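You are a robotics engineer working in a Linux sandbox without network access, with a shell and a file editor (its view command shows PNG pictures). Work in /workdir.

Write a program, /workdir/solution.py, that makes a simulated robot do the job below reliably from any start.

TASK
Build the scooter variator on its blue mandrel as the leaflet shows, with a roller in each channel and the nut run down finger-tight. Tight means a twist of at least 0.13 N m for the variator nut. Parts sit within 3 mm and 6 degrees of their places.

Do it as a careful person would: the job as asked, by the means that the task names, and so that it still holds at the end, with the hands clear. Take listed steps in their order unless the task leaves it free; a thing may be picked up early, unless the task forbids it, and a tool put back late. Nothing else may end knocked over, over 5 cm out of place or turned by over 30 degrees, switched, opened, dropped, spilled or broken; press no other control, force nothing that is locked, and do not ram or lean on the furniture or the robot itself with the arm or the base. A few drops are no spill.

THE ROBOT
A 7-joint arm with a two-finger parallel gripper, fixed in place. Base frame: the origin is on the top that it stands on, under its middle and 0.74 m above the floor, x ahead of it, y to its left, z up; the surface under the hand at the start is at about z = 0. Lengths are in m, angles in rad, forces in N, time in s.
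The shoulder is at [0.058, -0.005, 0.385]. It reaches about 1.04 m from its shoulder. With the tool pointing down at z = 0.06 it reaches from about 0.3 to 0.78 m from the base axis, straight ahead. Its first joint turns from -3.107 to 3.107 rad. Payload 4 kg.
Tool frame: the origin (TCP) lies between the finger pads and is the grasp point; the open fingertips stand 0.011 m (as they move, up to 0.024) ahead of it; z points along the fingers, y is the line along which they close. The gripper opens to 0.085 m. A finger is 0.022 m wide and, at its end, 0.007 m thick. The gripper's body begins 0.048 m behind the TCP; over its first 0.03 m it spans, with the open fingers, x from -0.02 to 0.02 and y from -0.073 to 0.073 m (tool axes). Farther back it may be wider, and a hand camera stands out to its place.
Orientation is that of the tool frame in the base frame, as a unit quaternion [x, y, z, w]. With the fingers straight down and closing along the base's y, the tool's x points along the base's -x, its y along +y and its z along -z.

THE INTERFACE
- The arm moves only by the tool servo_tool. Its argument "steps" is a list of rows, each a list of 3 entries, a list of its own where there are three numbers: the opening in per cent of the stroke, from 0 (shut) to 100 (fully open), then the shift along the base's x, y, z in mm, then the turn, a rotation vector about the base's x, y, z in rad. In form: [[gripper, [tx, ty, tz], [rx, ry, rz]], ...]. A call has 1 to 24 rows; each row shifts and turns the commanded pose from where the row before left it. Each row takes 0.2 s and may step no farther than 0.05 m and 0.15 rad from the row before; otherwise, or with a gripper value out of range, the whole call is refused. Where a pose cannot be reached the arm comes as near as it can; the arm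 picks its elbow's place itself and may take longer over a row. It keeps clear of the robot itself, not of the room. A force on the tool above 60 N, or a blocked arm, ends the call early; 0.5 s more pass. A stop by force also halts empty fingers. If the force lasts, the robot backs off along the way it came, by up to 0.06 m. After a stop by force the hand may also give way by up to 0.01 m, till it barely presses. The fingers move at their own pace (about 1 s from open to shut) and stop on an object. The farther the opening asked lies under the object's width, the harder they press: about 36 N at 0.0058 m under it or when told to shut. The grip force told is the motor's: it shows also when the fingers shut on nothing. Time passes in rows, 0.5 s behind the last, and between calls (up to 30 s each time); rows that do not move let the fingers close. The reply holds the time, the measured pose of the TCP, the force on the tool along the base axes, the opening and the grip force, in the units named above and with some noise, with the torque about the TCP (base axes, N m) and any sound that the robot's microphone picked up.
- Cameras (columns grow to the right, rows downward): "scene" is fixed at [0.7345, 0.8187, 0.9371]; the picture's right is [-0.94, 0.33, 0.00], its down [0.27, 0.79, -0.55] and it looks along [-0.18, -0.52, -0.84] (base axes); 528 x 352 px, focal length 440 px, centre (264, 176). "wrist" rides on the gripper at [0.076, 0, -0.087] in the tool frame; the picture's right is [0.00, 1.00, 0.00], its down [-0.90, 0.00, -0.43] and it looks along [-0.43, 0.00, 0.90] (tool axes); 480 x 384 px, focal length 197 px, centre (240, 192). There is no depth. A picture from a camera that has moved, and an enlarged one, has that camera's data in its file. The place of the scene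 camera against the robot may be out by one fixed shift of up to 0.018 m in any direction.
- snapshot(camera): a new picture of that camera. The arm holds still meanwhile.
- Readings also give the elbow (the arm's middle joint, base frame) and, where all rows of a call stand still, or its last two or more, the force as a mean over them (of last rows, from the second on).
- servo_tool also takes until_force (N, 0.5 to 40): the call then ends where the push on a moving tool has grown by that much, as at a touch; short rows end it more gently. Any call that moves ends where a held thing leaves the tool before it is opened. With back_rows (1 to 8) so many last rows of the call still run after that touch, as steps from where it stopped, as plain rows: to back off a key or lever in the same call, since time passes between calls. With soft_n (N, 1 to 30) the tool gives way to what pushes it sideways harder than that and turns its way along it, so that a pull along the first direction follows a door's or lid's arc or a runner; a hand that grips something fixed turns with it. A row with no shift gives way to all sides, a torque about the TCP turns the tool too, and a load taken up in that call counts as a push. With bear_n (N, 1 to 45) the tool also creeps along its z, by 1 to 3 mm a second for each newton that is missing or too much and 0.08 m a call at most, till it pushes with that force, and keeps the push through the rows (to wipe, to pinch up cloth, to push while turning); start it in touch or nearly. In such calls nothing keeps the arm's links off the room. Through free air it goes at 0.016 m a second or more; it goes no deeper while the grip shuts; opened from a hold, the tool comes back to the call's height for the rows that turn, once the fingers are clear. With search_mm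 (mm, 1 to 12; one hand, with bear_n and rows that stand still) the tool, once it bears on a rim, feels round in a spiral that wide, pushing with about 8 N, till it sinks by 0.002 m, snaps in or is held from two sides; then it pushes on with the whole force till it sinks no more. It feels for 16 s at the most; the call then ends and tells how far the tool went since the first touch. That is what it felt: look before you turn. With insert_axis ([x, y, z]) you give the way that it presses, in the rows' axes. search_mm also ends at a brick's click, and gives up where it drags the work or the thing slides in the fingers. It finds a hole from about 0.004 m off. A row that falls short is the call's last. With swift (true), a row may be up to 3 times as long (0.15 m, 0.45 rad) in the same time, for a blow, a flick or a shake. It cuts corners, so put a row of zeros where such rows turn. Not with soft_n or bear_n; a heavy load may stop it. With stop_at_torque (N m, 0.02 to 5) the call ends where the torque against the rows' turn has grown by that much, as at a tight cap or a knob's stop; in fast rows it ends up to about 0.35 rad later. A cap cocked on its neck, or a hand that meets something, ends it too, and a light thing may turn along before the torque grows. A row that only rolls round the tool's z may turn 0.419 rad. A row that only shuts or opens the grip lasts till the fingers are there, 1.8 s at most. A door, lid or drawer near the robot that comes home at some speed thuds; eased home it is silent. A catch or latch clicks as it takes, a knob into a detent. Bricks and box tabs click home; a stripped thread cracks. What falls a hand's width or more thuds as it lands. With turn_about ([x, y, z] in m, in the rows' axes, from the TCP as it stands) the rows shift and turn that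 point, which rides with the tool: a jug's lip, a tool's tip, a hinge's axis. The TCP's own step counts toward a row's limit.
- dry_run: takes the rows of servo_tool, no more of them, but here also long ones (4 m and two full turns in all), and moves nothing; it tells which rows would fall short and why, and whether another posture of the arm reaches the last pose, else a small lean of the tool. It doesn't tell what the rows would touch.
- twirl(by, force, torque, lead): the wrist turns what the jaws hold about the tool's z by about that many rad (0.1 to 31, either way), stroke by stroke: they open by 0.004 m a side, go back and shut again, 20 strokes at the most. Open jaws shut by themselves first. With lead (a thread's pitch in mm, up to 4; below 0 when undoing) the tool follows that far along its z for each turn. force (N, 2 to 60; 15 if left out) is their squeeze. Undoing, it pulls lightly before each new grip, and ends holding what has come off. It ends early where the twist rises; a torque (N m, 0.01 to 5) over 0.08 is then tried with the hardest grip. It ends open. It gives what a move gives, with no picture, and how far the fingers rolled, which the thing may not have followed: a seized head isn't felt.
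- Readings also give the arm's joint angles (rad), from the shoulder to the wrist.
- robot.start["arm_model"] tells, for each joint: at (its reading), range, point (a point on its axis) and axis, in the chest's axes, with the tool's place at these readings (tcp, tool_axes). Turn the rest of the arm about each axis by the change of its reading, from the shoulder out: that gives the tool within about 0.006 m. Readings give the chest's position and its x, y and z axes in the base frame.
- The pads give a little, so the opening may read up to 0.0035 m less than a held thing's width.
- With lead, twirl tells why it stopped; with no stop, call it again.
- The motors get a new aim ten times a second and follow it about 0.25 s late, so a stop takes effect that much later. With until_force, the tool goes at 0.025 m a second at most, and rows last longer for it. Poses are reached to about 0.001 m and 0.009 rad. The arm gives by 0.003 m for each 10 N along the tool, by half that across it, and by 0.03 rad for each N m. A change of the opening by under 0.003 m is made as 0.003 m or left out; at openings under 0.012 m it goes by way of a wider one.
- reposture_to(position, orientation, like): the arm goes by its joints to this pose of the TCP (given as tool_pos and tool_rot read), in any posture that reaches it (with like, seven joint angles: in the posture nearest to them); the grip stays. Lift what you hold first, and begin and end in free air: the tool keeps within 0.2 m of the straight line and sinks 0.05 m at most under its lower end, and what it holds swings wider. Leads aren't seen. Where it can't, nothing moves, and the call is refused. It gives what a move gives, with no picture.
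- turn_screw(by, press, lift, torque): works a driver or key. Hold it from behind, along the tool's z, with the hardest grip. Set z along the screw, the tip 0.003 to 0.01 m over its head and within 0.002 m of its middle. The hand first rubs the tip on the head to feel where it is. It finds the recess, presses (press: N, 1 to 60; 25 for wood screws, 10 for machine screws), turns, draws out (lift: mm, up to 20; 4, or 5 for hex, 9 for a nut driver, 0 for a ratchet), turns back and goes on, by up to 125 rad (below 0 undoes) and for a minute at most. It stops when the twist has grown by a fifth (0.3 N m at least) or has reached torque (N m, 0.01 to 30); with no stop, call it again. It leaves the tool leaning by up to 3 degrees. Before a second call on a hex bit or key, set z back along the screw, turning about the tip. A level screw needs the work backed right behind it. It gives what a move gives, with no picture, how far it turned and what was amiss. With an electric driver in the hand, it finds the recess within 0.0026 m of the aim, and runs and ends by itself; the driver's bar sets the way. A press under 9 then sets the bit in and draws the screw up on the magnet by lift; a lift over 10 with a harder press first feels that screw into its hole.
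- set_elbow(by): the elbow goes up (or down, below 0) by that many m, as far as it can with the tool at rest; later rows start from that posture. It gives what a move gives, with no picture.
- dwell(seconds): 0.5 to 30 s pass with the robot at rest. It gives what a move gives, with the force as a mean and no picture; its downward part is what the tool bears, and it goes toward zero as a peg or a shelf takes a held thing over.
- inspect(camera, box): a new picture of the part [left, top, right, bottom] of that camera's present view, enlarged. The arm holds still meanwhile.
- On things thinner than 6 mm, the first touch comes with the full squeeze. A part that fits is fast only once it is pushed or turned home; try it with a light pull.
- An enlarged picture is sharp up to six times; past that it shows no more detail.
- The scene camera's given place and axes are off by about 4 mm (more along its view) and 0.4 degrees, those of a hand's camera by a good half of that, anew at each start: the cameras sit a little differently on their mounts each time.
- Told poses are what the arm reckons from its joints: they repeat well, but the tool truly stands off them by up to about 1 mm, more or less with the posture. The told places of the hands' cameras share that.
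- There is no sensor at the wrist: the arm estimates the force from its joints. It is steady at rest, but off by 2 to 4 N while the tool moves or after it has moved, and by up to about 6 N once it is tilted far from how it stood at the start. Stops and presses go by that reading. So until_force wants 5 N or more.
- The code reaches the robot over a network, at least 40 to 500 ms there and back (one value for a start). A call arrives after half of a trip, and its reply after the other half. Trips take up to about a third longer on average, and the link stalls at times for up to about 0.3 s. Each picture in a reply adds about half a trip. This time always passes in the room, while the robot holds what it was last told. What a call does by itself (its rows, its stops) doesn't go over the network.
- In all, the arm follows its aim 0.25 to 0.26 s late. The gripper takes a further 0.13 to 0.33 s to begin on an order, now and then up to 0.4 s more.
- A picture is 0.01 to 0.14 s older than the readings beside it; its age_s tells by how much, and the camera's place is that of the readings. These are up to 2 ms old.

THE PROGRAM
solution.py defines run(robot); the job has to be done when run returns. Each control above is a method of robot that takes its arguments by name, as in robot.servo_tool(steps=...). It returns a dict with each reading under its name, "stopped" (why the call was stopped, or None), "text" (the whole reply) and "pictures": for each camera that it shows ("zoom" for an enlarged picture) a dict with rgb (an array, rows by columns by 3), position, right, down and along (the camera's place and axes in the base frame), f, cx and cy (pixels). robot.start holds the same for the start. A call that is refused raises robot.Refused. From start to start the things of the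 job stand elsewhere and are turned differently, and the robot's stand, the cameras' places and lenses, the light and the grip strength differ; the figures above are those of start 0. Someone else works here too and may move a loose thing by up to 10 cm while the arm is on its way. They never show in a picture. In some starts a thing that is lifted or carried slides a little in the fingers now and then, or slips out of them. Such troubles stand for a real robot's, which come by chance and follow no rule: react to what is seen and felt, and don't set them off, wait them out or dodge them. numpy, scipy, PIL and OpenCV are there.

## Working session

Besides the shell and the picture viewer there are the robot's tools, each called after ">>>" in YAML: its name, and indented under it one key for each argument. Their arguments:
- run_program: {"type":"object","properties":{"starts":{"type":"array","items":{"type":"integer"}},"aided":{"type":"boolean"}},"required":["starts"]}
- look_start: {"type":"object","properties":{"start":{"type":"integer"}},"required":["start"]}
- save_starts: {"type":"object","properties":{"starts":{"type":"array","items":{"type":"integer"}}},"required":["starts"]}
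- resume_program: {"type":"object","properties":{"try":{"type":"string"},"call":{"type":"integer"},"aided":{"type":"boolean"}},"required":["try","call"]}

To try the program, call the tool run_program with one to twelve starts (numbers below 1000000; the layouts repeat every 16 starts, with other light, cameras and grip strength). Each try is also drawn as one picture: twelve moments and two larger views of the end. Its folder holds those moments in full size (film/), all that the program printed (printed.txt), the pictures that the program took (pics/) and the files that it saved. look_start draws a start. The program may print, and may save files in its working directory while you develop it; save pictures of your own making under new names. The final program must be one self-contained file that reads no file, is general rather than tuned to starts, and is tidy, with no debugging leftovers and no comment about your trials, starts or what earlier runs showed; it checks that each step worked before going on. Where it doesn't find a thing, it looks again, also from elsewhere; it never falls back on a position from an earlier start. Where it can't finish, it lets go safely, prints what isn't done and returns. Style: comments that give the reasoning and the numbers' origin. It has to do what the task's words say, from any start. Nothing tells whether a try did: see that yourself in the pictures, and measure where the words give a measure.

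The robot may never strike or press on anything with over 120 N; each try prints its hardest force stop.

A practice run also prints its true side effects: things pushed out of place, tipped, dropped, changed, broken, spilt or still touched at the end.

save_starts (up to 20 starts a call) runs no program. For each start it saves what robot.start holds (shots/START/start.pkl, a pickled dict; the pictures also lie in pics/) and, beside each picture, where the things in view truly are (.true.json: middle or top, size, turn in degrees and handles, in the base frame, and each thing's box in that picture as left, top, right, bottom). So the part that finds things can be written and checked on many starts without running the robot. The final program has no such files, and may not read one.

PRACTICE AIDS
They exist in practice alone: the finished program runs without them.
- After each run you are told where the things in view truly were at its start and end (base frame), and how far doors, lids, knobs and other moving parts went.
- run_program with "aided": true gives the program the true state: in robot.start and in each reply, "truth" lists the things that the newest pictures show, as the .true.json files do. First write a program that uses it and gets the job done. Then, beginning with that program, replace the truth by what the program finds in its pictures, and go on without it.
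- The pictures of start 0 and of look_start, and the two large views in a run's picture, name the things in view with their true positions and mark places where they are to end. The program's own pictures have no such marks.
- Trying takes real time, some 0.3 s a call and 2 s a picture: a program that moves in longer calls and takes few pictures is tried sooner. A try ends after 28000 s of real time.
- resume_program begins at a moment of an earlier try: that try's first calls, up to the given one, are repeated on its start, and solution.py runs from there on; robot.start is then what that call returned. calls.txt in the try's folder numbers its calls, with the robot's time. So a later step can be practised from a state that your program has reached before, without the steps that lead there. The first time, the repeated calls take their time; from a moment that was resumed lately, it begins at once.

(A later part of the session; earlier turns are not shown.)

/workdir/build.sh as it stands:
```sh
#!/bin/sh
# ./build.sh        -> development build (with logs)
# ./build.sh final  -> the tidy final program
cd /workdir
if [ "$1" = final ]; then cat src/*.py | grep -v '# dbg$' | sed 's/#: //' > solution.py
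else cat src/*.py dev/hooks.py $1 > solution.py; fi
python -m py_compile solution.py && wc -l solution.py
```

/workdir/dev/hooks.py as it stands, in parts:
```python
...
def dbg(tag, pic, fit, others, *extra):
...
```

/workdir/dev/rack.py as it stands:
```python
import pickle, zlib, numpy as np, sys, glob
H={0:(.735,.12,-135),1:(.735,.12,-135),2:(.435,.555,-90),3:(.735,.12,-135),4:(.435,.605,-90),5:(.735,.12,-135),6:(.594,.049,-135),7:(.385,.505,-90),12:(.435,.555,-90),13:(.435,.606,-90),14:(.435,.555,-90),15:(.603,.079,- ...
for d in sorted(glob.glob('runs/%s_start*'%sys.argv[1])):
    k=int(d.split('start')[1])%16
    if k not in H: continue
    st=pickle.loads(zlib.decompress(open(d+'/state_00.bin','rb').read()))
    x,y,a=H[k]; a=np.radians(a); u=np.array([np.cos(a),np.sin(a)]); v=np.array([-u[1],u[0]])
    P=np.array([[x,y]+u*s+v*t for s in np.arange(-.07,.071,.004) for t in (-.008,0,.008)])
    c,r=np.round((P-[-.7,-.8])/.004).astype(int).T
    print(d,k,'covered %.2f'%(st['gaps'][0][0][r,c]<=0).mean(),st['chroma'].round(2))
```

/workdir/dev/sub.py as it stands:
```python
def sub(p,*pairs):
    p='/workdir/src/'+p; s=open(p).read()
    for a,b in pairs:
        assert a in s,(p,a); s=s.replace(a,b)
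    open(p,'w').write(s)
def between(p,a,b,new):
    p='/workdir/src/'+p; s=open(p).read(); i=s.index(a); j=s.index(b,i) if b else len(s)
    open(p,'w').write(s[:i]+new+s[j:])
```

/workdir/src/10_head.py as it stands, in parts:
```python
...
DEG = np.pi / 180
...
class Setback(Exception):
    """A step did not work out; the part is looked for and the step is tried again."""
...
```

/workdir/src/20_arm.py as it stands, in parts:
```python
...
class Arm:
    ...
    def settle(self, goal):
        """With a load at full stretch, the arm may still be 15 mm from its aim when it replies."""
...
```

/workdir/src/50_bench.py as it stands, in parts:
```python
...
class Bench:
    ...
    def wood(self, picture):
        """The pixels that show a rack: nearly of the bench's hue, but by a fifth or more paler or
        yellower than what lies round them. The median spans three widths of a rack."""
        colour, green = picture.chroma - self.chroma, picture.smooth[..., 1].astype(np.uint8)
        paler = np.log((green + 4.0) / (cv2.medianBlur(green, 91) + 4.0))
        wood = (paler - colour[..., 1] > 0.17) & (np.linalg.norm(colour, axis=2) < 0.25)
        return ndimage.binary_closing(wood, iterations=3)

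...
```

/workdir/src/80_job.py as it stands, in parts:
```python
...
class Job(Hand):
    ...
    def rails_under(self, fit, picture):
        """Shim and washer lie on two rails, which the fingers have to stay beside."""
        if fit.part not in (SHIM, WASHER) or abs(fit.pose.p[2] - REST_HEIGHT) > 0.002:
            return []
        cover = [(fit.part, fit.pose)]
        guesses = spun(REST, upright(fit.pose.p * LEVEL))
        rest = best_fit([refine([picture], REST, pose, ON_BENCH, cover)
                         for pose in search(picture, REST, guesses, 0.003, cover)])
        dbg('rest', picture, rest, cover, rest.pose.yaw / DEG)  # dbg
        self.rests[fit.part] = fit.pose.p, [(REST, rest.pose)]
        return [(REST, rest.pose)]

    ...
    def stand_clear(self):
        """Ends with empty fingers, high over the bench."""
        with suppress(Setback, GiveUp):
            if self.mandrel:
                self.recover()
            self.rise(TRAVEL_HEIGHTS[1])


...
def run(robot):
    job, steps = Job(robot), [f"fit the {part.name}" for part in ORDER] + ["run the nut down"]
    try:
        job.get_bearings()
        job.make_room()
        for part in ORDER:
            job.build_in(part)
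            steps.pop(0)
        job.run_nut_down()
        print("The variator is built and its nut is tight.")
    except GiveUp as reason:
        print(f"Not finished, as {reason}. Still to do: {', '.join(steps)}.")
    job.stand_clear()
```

>>> run_program:
  starts: [140,141,143,144,147,150]

```text
start 140: the program ran to its end; ended at 117 s after 88 calls; force stops 0; side effects: none; picture: runs/038_start140/film.png
truly, at the start (base frame, m): starter dog middle [0.095, 0.624, 0.005], turned 75.0 degrees; finned drive face middle [0.233, 0.798, 0.016], turned -92.0 degrees; copper shim middle [0.198, 0.409, 0.015], turned -84.0 degrees; long drive boss middle [0.116, 0.707, 0.018], turned 158.0 degrees; sliding face middle [0.409, 0.774, 0.021], turned -112.0 degrees; roller weight middle [0.457, 0.402, 0.01], turned 52.0 degrees; roller weight middle [0.177, 0.601, 0.01], turned -18.0 degrees; roller weight middle [0.445, 0.479, 0.015], turned -2.0 degrees; roller weight middle [0.359, 0.599, 0.01], turned -142.0 degrees; roller weight middle [0.247, 0.222, 0.01], turned -138.0 degrees; roller weight middle [0.199, 0.558, 0.01], turned 24.0 degrees; ramp plate middle [0.325, 0.395, 0.009], turned -125.0 degrees; slide guide middle [0.117, 0.346, 0.008], turned 144.0 degrees; slide guide middle [0.107, 0.409, 0.008], turned -146.0 degrees; slide guide middle [0.378, 0.247, 0.008], turned -54.0 degrees; spacer collar middle [0.309, 0.277, 0.006], turned -163.0 degrees
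truly, at the end (base frame, m): starter dog middle [0.095, 0.624, 0.005], turned 75.0 degrees; finned drive face middle [0.233, 0.798, 0.016], turned -92.0 degrees; copper shim middle [0.198, 0.409, 0.015], turned -84.0 degrees; long drive boss middle [0.116, 0.707, 0.018], turned 158.0 degrees; sliding face middle [0.409, 0.774, 0.021], turned -112.0 degrees; roller weight middle [0.457, 0.402, 0.01], turned 52.0 degrees; roller weight middle [0.177, 0.601, 0.01], turned -18.0 degrees; roller weight middle [0.445, 0.479, 0.015], turned -2.0 degrees; roller weight middle [0.359, 0.599, 0.01], turned -142.0 degrees; roller weight middle [0.247, 0.222, 0.01], turned -138.0 degrees; roller weight middle [0.199, 0.558, 0.01], turned 24.0 degrees; ramp plate middle [0.325, 0.395, 0.009], turned -125.0 degrees; slide guide middle [0.117, 0.346, 0.008], turned 144.0 degrees; slide guide middle [0.107, 0.409, 0.008], turned -146.0 degrees; slide guide middle [0.378, 0.247, 0.008], turned -54.0 degrees; spacer collar middle [0.309, 0.277, 0.006], turned -163.0 degrees

start 141: the program ran to its end; ended at 105 s after 86 calls; force stops 0; side effects: none; picture: runs/038_start141/film.png
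truly, at the start (base frame, m): starter dog middle [0.114, 0.582, 0.005], turned -98.0 degrees; finned drive face middle [0.154, 0.821, 0.016], turned -65.0 degrees; copper shim middle [0.16, 0.474, 0.015], turned -98.0 degrees; long drive boss middle [0.272, 0.699, 0.018], turned 33.0 degrees; sliding face middle [0.366, 0.817, 0.021], turned -78.0 degrees; roller weight middle [0.381, 0.716, 0.01], turned 112.0 degrees; roller weight middle [0.468, 0.633, 0.01], turned 143.0 degrees; roller weight middle [0.355, 0.61, 0.01], turned -36.0 degrees; roller weight middle [0.373, 0.258, 0.01], turned -154.0 degrees; roller weight middle [0.454, 0.338, 0.01], turned -27.0 degrees; roller weight middle [0.399, 0.607, 0.01], turned -38.0 degrees; ramp plate middle [0.315, 0.446, 0.009], turned -156.0 degrees; slide guide middle [0.478, 0.282, 0.008], turned 139.0 degrees; slide guide middle [0.273, 0.295, 0.008], turned 74.0 degrees; slide guide middle [0.314, 0.333, 0.008], turned 160.0 degrees; spacer collar middle [0.396, 0.319, 0.006], turned -56.0 degrees
truly, at the end (base frame, m): starter dog middle [0.114, 0.582, 0.005], turned -98.0 degrees; finned drive face middle [0.154, 0.821, 0.016], turned -65.0 degrees; copper shim middle [0.16, 0.474, 0.015], turned -98.0 degrees; long drive boss middle [0.272, 0.699, 0.018], turned 33.0 degrees; sliding face middle [0.366, 0.817, 0.021], turned -78.0 degrees; roller weight middle [0.381, 0.716, 0.01], turned 112.0 degrees; roller weight middle [0.468, 0.633, 0.01], turned 143.0 degrees; roller weight middle [0.355, 0.61, 0.01], turned -36.0 degrees; roller weight middle [0.373, 0.258, 0.01], turned -154.0 degrees; roller weight middle [0.454, 0.338, 0.01], turned -27.0 degrees; roller weight middle [0.399, 0.607,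 0.01], turned -38.0 degrees; ramp plate middle [0.315, 0.446, 0.009], turned -156.0 degrees; slide guide middle [0.478, 0.282, 0.008], turned 139.0 degrees; slide guide middle [0.314, 0.333, 0.008], turned 160.0 degrees; steel washer middle [0.151, 0.414, 0.015], turned -98.0 degrees; variator nut middle [0.383, 0.561, 0.007], turned -85.0 degrees

start 143: the program ran to its end; ended at 89 s after 85 calls; force stops 0; side effects: none; picture: runs/038_start143/film.png
truly, at the start (base frame, m): starter dog middle [0.554, 0.242, 0.005], turned -36.0 degrees; finned drive face middle [0.548, 0.404, 0.016], turned 152.0 degrees; copper shim middle [0.336, 0.225, 0.015], turned -120.0 degrees; long drive boss middle [0.455, -0.025, 0.018], turned 134.0 degrees; sliding face middle [0.729, 0.269, 0.021], turned -128.0 degrees; roller weight middle [0.393, 0.106, 0.01], turned -49.0 degrees; roller weight middle [0.403, 0.04, 0.01], turned -6.0 degrees; roller weight middle [0.622, 0.0, 0.01], turned -142.0 degrees; roller weight middle [0.522, -0.025, 0.008], turned -20.0 degrees; roller weight middle [0.302, 0.05, 0.01], turned 130.0 degrees; roller weight middle [0.403, 0.187, 0.01], turned 37.0 degrees; ramp plate middle [0.428, 0.284, 0.009], turned 47.0 degrees; slide guide middle [0.285, 0.098, 0.008], turned -37.0 degrees; slide guide middle [0.282, -0.015, 0.008], turned 18.0 degrees; slide guide middle [0.406, -0.045, 0.008], turned -37.0 degrees; spacer collar middle [0.246, -0.075, 0.006], turned -20.0 degrees
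truly, at the end (base frame, m): starter dog middle [0.554, 0.242, 0.005], turned -36.0 degrees; finned drive face middle [0.548, 0.404, 0.016], turned 152.0 degrees; copper shim middle [0.336, 0.225, 0.015], turned -120.0 degrees; long drive boss middle [0.455, -0.025, 0.018], turned 134.0 degrees; sliding face middle [0.729, 0.269, 0.021], turned -128.0 degrees; roller weight middle [0.393, 0.106, 0.01], turned -49.0 degrees; roller weight middle [0.403, 0.04, 0.01], turned -6.0 degrees; roller weight middle [0.622, 0.0, 0.01], turned -142.0 degrees; roller weight middle [0.522, -0.025, 0.008], turned -20.0 degrees; roller weight middle [0.302, 0.05, 0.01], turned 130.0 degrees; roller weight middle [0.403, 0.187, 0.01], turned 37.0 degrees; ramp plate middle [0.428, 0.284, 0.009], turned 47.0 degrees; slide guide middle [0.285, 0.098, 0.008], turned -37.0 degrees; slide guide middle [0.282, -0.015, 0.008], turned 18.0 degrees; slide guide middle [0.406, -0.045, 0.008], turned -37.0 degrees; spacer collar middle [0.246, -0.075, 0.006], turned -20.0 degrees

start 144: the program ran to its end; ended at 89 s after 80 calls; force stops 0; side effects: none; picture: runs/038_start144/film.png
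truly, at the start (base frame, m): starter dog middle [0.549, 0.43, 0.005], turned 6.0 degrees; finned drive face middle [0.691, 0.47, 0.016], turned -67.0 degrees; copper shim middle [0.485, 0.352, 0.015], turned -113.0 degrees; long drive boss middle [0.618, 0.337, 0.018], turned -94.0 degrees; sliding face middle [0.899, 0.315, 0.021], turned 23.0 degrees; roller weight middle [0.617, 0.098, 0.01], turned -27.0 degrees; roller weight middle [0.72, 0.305, 0.01], turned 83.0 degrees; roller weight middle [0.764, 0.339, 0.01], turned 96.0 degrees; roller weight middle [0.624, 0.019, 0.01], turned -147.0 degrees; roller weight middle [0.745, 0.23, 0.01], turned -134.0 degrees; roller weight middle [0.513, -0.123, 0.01], turned 90.0 degrees; ramp plate middle [0.511, 0.063, 0.009], turned 105.0 degrees; slide guide middle [0.382, 0.269, 0.008], turned 77.0 degrees; slide guide middle [0.682, 0.138, 0.008], turned -115.0 degrees; slide guide middle [0.421, 0.365, 0.008], turned -161.0 degrees; spacer collar middle [0.482, -0.086, 0.006], turned -89.0 degrees
truly, at the end (base frame, m): starter dog middle [0.549, 0.43, 0.005], turned 6.0 degrees; finned drive face middle [0.691, 0.47, 0.016], turned -67.0 degrees; copper shim middle [0.485, 0.352, 0.015], turned -113.0 degrees; long drive boss middle [0.618, 0.337, 0.018], turned -94.0 degrees; sliding face middle [0.899, 0.315, 0.021], turned 23.0 degrees; roller weight middle [0.617, 0.098, 0.01], turned -27.0 degrees; roller weight middle [0.72, 0.305, 0.01], turned 83.0 degrees; roller weight middle [0.764, 0.339, 0.01], turned 96.0 degrees; roller weight middle [0.624, 0.019, 0.01], turned -147.0 degrees; roller weight middle [0.745, 0.23, 0.01], turned -134.0 degrees; ramp plate middle [0.511, 0.063, 0.009], turned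 105.0 degrees; slide guide middle [0.382, 0.269, 0.008], turned 77.0 degrees; slide guide middle [0.682, 0.138, 0.008], turned -115.0 degrees; slide guide middle [0.421, 0.365, 0.008], turned -161.0 degrees; steel washer middle [0.462, 0.296, 0.015], turned -113.0 degrees; variator nut middle [0.679, -0.09, 0.007], turned -127.0 degrees

start 147: the program ran to its end; ended at 93 s after 80 calls; force stops 0; side effects: none; picture: runs/038_start147/film.png
truly, at the start (base frame, m): starter dog middle [0.382, 0.25, 0.005], turned -105.0 degrees; finned drive face middle [0.655, 0.483, 0.016], turned -158.0 degrees; copper shim middle [0.499, 0.18, 0.015], turned -133.0 degrees; long drive boss middle [0.69, 0.314, 0.018], turned 119.0 degrees; sliding face middle [0.862, 0.308, 0.021], turned -124.0 degrees; roller weight middle [0.55, 0.246, 0.01], turned -59.0 degrees; roller weight middle [0.619, 0.363, 0.01], turned 110.0 degrees; roller weight middle [0.729, 0.206, 0.01], turned 56.0 degrees; roller weight middle [0.445, -0.075, 0.01], turned -4.0 degrees; roller weight middle [0.55, -0.11, 0.01], turned 43.0 degrees; roller weight middle [0.665, 0.147, 0.01], turned 140.0 degrees; ramp plate middle [0.532, 0.035, 0.009], turned -70.0 degrees; slide guide middle [0.6, 0.261, 0.008], turned -32.0 degrees; slide guide middle [0.54, -0.159, 0.008], turned 150.0 degrees; slide guide middle [0.36, 0.111, 0.008], turned -46.0 degrees; spacer collar middle [0.506, 0.398, 0.006], turned 154.0 degrees
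truly, at the end (base frame, m): starter dog middle [0.382, 0.25, 0.005], turned -105.0 degrees; finned drive face middle [0.655, 0.483, 0.016], turned -158.0 degrees; copper shim middle [0.499, 0.18, 0.015], turned -133.0 degrees; long drive boss middle [0.69, 0.314, 0.018], turned 119.0 degrees; sliding face middle [0.862, 0.308, 0.021], turned -124.0 degrees; roller weight middle [0.55, 0.246, 0.01], turned -59.0 degrees; roller weight middle [0.619, 0.363, 0.01], turned 110.0 degrees; roller weight middle [0.729, 0.206, 0.01], turned 56.0 degrees; roller weight middle [0.55, -0.11, 0.01], turned 43.0 degrees; roller weight middle [0.665, 0.147, 0.01], turned 140.0 degrees; ramp plate middle [0.532, 0.035, 0.009], turned -70.0 degrees; slide guide middle [0.6, 0.261, 0.008], turned -32.0 degrees; slide guide middle [0.54, -0.159, 0.008], turned 150.0 degrees; slide guide middle [0.36, 0.111, 0.008], turned -46.0 degrees; spacer collar middle [0.506, 0.398, 0.006], turned 154.0 degrees; steel washer middle [0.458, 0.136, 0.015], turned -133.0 degrees

start 150: the program ran to its end; ended at 95 s after 85 calls; force stops 0; side effects: none; picture: runs/038_start150/film.png
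truly, at the start (base frame, m): starter dog middle [0.44, 0.304, 0.005], turned 135.0 degrees; finned drive face middle [0.571, 0.369, 0.016], turned -43.0 degrees; copper shim middle [0.329, 0.124, 0.015], turned -139.0 degrees; long drive boss middle [0.326, 0.222, 0.018], turned 108.0 degrees; sliding face middle [0.722, 0.215, 0.021], turned 50.0 degrees; roller weight middle [0.456, -0.113, 0.01], turned 68.0 degrees; roller weight middle [0.438, 0.209, 0.01], turned -145.0 degrees; roller weight middle [0.406, 0.177, 0.01], turned -149.0 degrees; roller weight middle [0.518, 0.254, 0.01], turned 86.0 degrees; roller weight middle [0.405, 0.255, 0.01], turned -69.0 degrees; roller weight middle [0.603, 0.19, 0.01], turned 154.0 degrees; ramp plate middle [0.392, 0.013, 0.009], turned -116.0 degrees; slide guide middle [0.25, 0.272, 0.008], turned 8.0 degrees; slide guide middle [0.26, -0.018, 0.008], turned 17.0 degrees; slide guide middle [0.49, -0.076, 0.008], turned -43.0 degrees; spacer collar middle [0.176, 0.051, 0.006], turned 88.0 degrees
truly, at the end (base frame, m): starter dog middle [0.44, 0.304, 0.005], turned 135.0 degrees; finned drive face middle [0.571, 0.369, 0.016], turned -43.0 degrees; copper shim middle [0.329, 0.124, 0.015], turned -139.0 degrees; long drive boss middle [0.326, 0.222, 0.018], turned 108.0 degrees; sliding face middle [0.722, 0.215, 0.021], turned 50.0 degrees; roller weight middle [0.456, -0.113, 0.01], turned 68.0 degrees; roller weight middle [0.438, 0.209, 0.01], turned -145.0 degrees; roller weight middle [0.406, 0.177, 0.01], turned -149.0 degrees; roller weight middle [0.518, 0.254, 0.01], turned 86.0 degrees; roller weight middle [0.405, 0.255, 0.01], turned -69.0 degrees; roller weight middle [0.603, 0.19, 0.01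], turned 154.0 degrees; ramp plate middle [0.392, 0.013, 0.009], turned -116.0 degrees; slide guide middle [0.25, 0.272, 0.008], turned 8.0 degrees; slide guide middle [0.26, -0.018, 0.008], turned 17.0 degrees; slide guide middle [0.49, -0.076, 0.008], turned -43.0 degrees; spacer collar middle [0.176, 0.051, 0.006], turned 88.0 degrees
```

```bash
cd /workdir && python dev/rack.py 038; python - <<'EOF'
import cv2,glob,numpy as np
T=[cv2.imread(f)[:560] for f in sorted(glob.glob('runs/038_*/map.png'))]
cv2.imwrite('/tmp/m.png',cv2.resize(np.vstack([np.hstack(T[:3]),np.hstack(T[3:])]),None,fx=.75,fy=.75,interpolation=cv2.INTER_AREA))
EOF
```

```text
runs/038_start140 12 covered 0.72 [ 0.22 -0.18]
runs/038_start141 13 covered 0.91 [ 0.22 -0.24]
runs/038_start143 15 covered 0.84 [ 0.24 -0.22]
runs/038_start144 0 covered 0.89 [ 0.26 -0.26]
runs/038_start147 3 covered 0.78 [ 0.21 -0.2 ]
runs/038_start150 6 covered 0.83 [ 0.25 -0.22]
```

View /tmp/m.png

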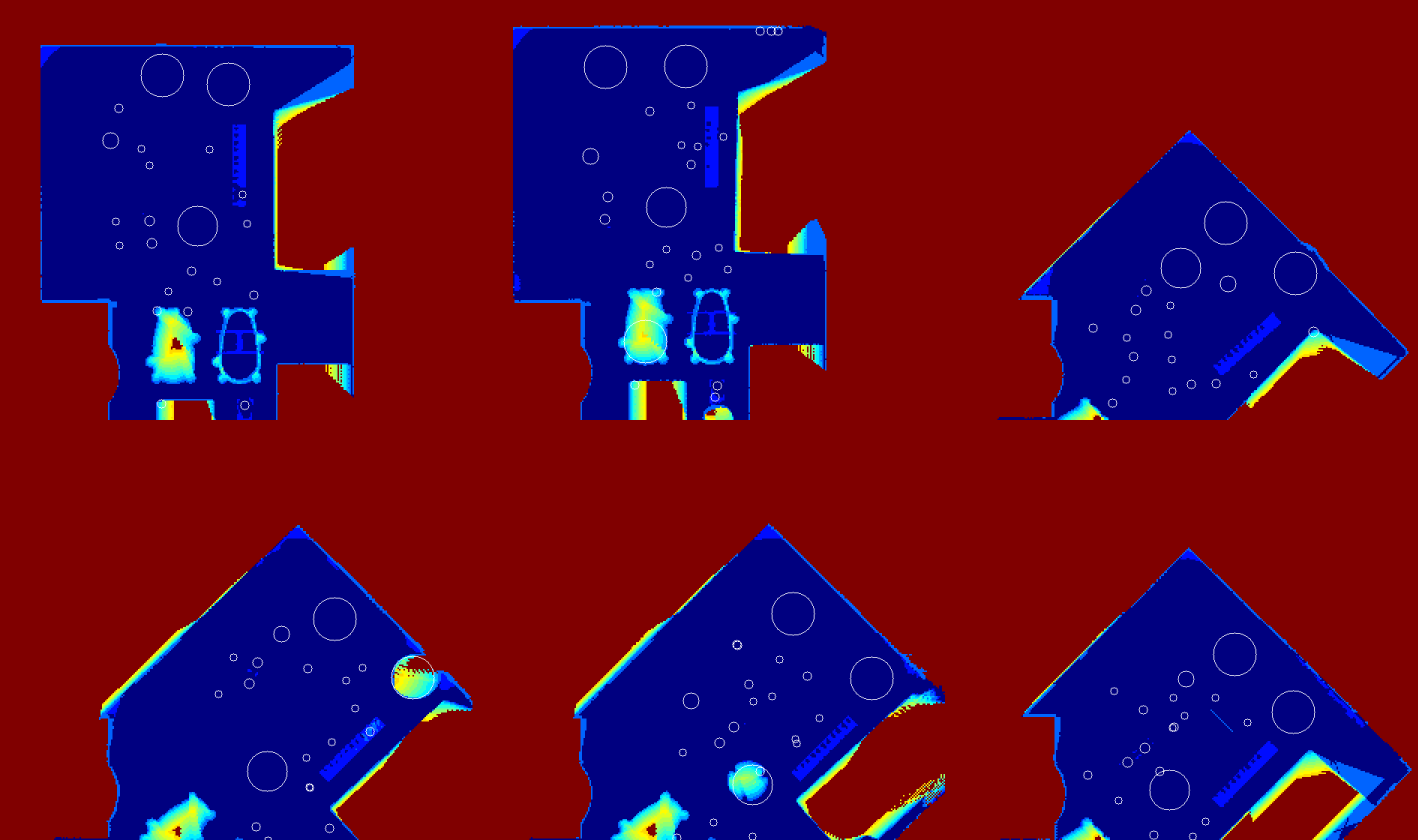

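```bash
cd /workdir
./build.sh; cat dev/drop.py; ls runs/032_start113 | grep -v '^d[0-9]' | tr '\n' ' '
```

```text
2336 solution.py


# ---- drop injection (development only): opens the jaws at a random point of a carry ----
import random as _random
_RND = _random.Random()
_DROP = dict(left=None, chance={'roller': 0.15, 'slide guide': 0.2}, default=0.25, count=0, most=4, span=(0.0, 0.5))
_take0 = Hand.take
def _take(self, fit, grip):
    if not _DROP.get('seeded'):
        _RND.seed(int(self.mandrel.p[0] * 1e7)); _DROP['seeded'] = True
    _DROP['left'] = None
    _take0(self, fit, grip)
    key = fit.part.name
    if _DROP['count'] < _DROP['most'] and _DROP.get('last') != (key, len(self.built)) and _RND.random() < _DROP['chance'].get(key, _DROP['default']):
        way = flat_distance(fit.middle, self.mandrel.p) + (0.04 if fit.part in (ROLLER, GUIDE) else 0.11)
        _DROP['left'] = _RND.uniform(0, way); _DROP['last'] = (key, len(self.built))
Hand.take = _take
_move0, _swing0 = Arm.move, Arm.swing
def _lose(arm):
    _DROP['left'] = None; _DROP['count'] += 1
    log('INJECT drop at', arm.tool.p / MM)
    arm.set_width(arm.width + 0.003); arm.set_width(0.0)
def _between(a, b, k):
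    return Pose(a.p + (b.p - a.p) * k, turn(Rotation.from_matrix(b.R @ a.R.T).as_rotvec() * k) @ a.R)
def _move(self, *goals, **o):
    if _DROP['left'] is not None and self.opening == 0 and len(goals) == 1 and 'until_force' not in o:
        d = np.linalg.norm(goals[0].p - self.aim.p)
        if _DROP['left'] < d:
            k = _DROP['left'] / d; _DROP['left'] = None
            _move0(self, _between(self.aim, goals[0], k), **o); _lose(self)
            return 'the held thing left'
        _DROP['left'] -= d
    return _move0(self, *goals, **o)
def _swing(self, tool):
    if _DROP['left'] is not None and self.opening == 0:
        d = np.linalg.norm(tool.p - self.aim.p)
        if _DROP['left'] < d:
            way = self.way_to(self.posture(tool)); k = int(_DROP['left'] / d * len(way)); _DROP['left'] = None
            if k: _move0(self, *way[:k], step=0.045)
            _lose(self)
            return 'the held thing left'
        _DROP['left'] -= d
    return _swing0(self, tool)
Arm.move, Arm.swing = _move, _swing
calls.txt film.png log.txt map.png printed.txt solution.py state_00.bin 
```

>>> resume_program:
  try: "032_start113"
  call: 145

```text
start 113: the program ran to its end; ended at 305 s after 40 calls; force stops 0; side effects: none; picture: runs/039_start113/film.png
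truly, at the start (base frame, m): starter dog middle [0.52, 0.28, 0.005], turned -23.0 degrees; finned drive face middle [0.619, 0.505, 0.016], turned -105.0 degrees; copper shim middle [0.456, 0.199, 0.015], turned -154.0 degrees; long drive boss middle [0.689, 0.303, 0.018], turned 172.0 degrees; sliding face middle [0.808, 0.336, 0.021], turned -133.0 degrees; roller weight middle [0.635, -0.004, 0.01], turned 52.0 degrees; roller weight middle [0.553, -0.144, 0.01], turned -134.0 degrees; roller weight middle [0.607, 0.328, 0.01], turned -145.0 degrees; roller weight middle [0.446, 0.061, 0.01], turned -168.0 degrees; roller weight middle [0.686, 0.155, 0.01], turned 18.0 degrees; roller weight middle [0.72, 0.027, 0.01], turned 61.0 degrees; ramp plate middle [0.554, 0.08, 0.009], turned 142.0 degrees; slide guide middle [0.458, 0.319, 0.008], turned -92.0 degrees; slide guide middle [0.349, 0.133, 0.008], turned -169.0 degrees; slide guide middle [0.544, -0.052, 0.008], turned -152.0 degrees; spacer collar middle [0.333, 0.069, 0.006], turned 176.0 degrees
truly, at the end (base frame, m): starter dog middle [0.633, 0.216, 0.029], turned -129.0 degrees; finned drive face middle [0.619, 0.505, 0.016], turned -105.0 degrees; copper shim middle [0.456, 0.199, 0.015], turned -154.0 degrees; long drive boss middle [0.689, 0.303, 0.018], turned 172.0 degrees; sliding face middle [0.808, 0.336, 0.021], turned -133.0 degrees; roller weight middle [0.635, -0.004, 0.01], turned 52.0 degrees; roller weight middle [0.553, -0.144, 0.01], turned -134.0 degrees; roller weight middle [0.607, 0.328, 0.01], turned -145.0 degrees; roller weight middle [0.446, 0.061, 0.01], turned -168.0 degrees; roller weight middle [0.549, 0.381, 0.01], turned 31.0 degrees; roller weight middle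 [0.72, 0.027, 0.01], turned 61.0 degrees; ramp plate middle [0.554, 0.08, 0.009], turned 142.0 degrees; slide guide middle [0.458, 0.319, 0.008], turned -92.0 degrees; slide guide middle [0.349, 0.133, 0.008], turned -169.0 degrees; slide guide middle [0.544, -0.052, 0.008], turned -152.0 degrees; spacer collar middle [0.333, 0.069, 0.006], turned 176.0 degrees
The variator is built and its nut is tight.
```

>>> resume_program:
  try: "032_start121"
  call: 424

```text
start 121: the program ran to its end; ended at 1159 s after 205 calls; force stops 0; side effects: none; picture: runs/040_start121/film.png
truly, at the start (base frame, m): starter dog middle [0.633, 0.453, 0.005], turned 58.0 degrees; finned drive face middle [0.763, 0.407, 0.016], turned 61.0 degrees; copper shim middle [0.478, 0.187, 0.015], turned -136.0 degrees; long drive boss middle [0.749, 0.21, 0.018], turned 152.0 degrees; sliding face middle [0.872, 0.283, 0.021], turned 109.0 degrees; roller weight middle [0.681, 0.052, 0.017], turned 152.0 degrees; roller weight middle [0.521, 0.39, 0.01], turned -2.0 degrees; roller weight middle [0.568, 0.306, 0.01], turned 167.0 degrees; roller weight middle [0.612, 0.344, 0.01], turned 89.0 degrees; roller weight middle [0.617, 0.009, 0.01], turned 165.0 degrees; roller weight middle [0.393, 0.042, 0.01], turned -132.0 degrees; ramp plate middle [0.53, 0.074, 0.009], turned 119.0 degrees; slide guide middle [0.519, 0.318, 0.008], turned 79.0 degrees; slide guide middle [0.753, 0.056, 0.008], turned -89.0 degrees; slide guide middle [0.403, 0.328, 0.008], turned -169.0 degrees; spacer collar middle [0.636, 0.112, 0.006], turned 113.0 degrees
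truly, at the end (base frame, m): finned drive face middle [0.633, 0.216, 0.05], turned 161.0 degrees; copper shim middle [0.633, 0.216, 0.066], turned 170.0 degrees; long drive boss middle [0.462, 0.241, 0.018], turned -142.0 degrees; sliding face middle [0.872, 0.283, 0.021], turned 109.0 degrees; roller weight middle [0.681, 0.052, 0.017], turned 152.0 degrees; roller weight middle [0.521, 0.39, 0.01], turned -2.0 degrees; roller weight middle [0.568, 0.306, 0.01], turned 167.0 degrees; roller weight middle [0.612, 0.344, 0.01], turned 89.0 degrees; roller weight middle [0.617, 0.009, 0.01], turned 165.0 degrees; roller weight middle [0.393, 0.042, 0.01], turned -132.0 degrees; ramp plate middle [0.53, 0.074, 0.009], turned 119.0 degrees; slide guide middle [0.519, 0.318, 0.008], turned 79.0 degrees; slide guide middle [0.753, 0.056, 0.008], turned -89.0 degrees; slide guide middle [0.403, 0.328, 0.008], turned -169.0 degrees; spacer collar middle [0.636, 0.112, 0.006], turned 113.0 degrees; steel washer middle [0.435, 0.145, 0.015], turned -136.0 degrees
copper shim: the fingers didn't close on it
copper shim: the fingers didn't close on it
The variator is built and its nut is tight.
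```

```bash
cd /workdir; grep -v '  go t' runs/040_start121/log.txt | cut -c1-150 | tail -52
```

```text
RESUME {'run': '032_start121', 'start': 121, 'call': 424, 'time': 761.4, 'state': '/workdir/runs/032_start121/state_02.bin', 'parts': 1, 'left_at': [0
STATE 2 call 424 told 75.20 0.20 -87.00
== copper shim 0 t 761
  d501_locate_copper 0.497 at [624.8 322.7 30.2] False None
  d502_locate_copper 0.497 at [624.8 322.7 30.2] False None
  d503_find_copper 0.226 at [487.7 193.3 15.0] -0.187 [('nut', 0.34)]
  d504_locate_copper 0.312 at [494.9 175.4 -5.5] False None
  d505_locate_copper 0.312 at [494.9 175.4 -5.5] False None
  d506_find_copper 0.435 at [513.7 -47.7 0.92] 0.0684 [('roller', 0.54), ('nut', 0.96)]
  d507_find_copper 0.288 at [521.3 390.6 15.0] -0.108 [('roller', 0.76), ('nut', 0.44)]
  d508_locate_copper 0.412 at [522.3 382.5 11.7] False None
  d509_locate_copper 0.412 at [522.3 382.5 11.7] False None
  d510_find_copper 0.342 at [616.9 346.3 0.98] -0.0452 [('roller', 0.76), ('nut', 0.43)]
  d511_locate_copper 0.476 at [605.2 346.8 12.2] False None
  d512_locate_copper 0.476 at [605.2 346.8 12.2] False None
  d513_locate_copper 0.451 at [700.3 182.9 148.5] False None
  d514_locate_copper 0.451 at [700.3 182.9 148.5] False None
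  d515_find_copper 0.991 at [717.6 248.9 0.74] 0.699 [('nut', 0.5)]
  grip cost 10.1 yaw/tilt -2.71 10 open 0.0422 turn None r 0.708
  d516_hover_copper 0.954 at [717.3 248.6 0.79] [-0.40 -0.30 0.05]
  lower  miss [0.10 0.72 0.28] [1.8, -0.3, -0.7]
  closed 0 for 30.2 14.1
SETBACK the fingers didn't close on it at [721.7 251.3 25.7]
== copper shim 1 t 998
  d517_locate_copper 0.488 at [624.8 319.7 28.8] False None
  d518_locate_copper 0.488 at [624.8 319.7 28.8] False None
  d519_find_copper 0.958 at [717.5 251.2 0.87] 0.656 [('nut', 0.52)]
  grip cost 11 yaw/tilt 161 -10 open 0.0422 turn None r 0.709
  d520_hover_copper 0.942 at [717.2 250.8 1.1] [-0.25 -0.36 0.21]
  lower  miss [-0.12 0.62 -0.07] [2.6, 1.2, -0.2]
  closed 0 for 30.2 15
SETBACK the fingers didn't close on it at [723.4 250.3 27.4]
== copper shim 2 t 1063
  d521_locate_copper 0.51 at [624.9 321.5 31.8] False None
  d522_locate_copper 0.51 at [624.9 321.5 31.8] False None
  d523_find_copper 0.956 at [717.9 254.9 0.93] 0.649 [('nut', 0.55)]
  grip cost 10.3 yaw/tilt 24.6 15 open 0.0422 turn None r 0.709
  d524_hover_copper 0.921 at [717.0 254.6 0.92] [-0.86 -0.30 -0.00]
  lower  miss [-0.32 0.68 0.15] [0.9, 0.2, -0.2]
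  closed 28.8 for 30.2 24
  d525_hand_copper 0.862 at [633.4 216.3 159.9] [0.02 0.10 -0.02] [-0.20 -1.4 0.69] 
  lower stopped in row 10: the force on the tool changed by as much  miss [0.42 -0.14 46.2] [1.3, 0.5, 1.4]
  reached 56.2 over seat; left 46.2
  d526_hand_copper 0.95 at [632.6 216.1 160.2] [-0.32 -0.03 -0.29] [0.18 -15.5 -0.85] 
  lower  miss [-0.47 0.25 2.1] [3.2, 0.7, 2.2]
  reached 0.131 over seat; left 0.126
  bias [-1.1 0.02 0.0]
  d527_check_copper 0.98 at [633.7 215.7 66.2] [0.49 0.49 0.50]
  off [-0.04 -0.13 -0.12] -28.4
```

```bash
cd /workdir && cat > dev/ed.py <<'EOF'
from sub import *
sub('80_job.py',
('''        dbg('rest', picture, rest, cover, rest.pose.yaw / DEG)  # dbg
''','''        if not rest:
            raise Setback("its rails can't be made out")
        dbg('rest', picture, rest, cover, rest.pose.yaw / DEG)  # dbg
'''),
('''        with suppress(Setback, GiveUp):
''','''        with suppress(Setback, GiveUp, self.arm.robot.Refused):
'''),
('''    except GiveUp as reason:
        print(f"Not finished, as {reason}. Still to do: {', '.join(steps)}.")
    job.stand_clear()
''','''    except (GiveUp, robot.Refused) as reason:
        print(f"Not finished: {reason}. Still to do: {', '.join(steps)}.")
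    finally:
        job.stand_clear()
'''))
EOF
cd dev && python ed.py && cd .. && ./build.sh
```

```text
2339 solution.py
```

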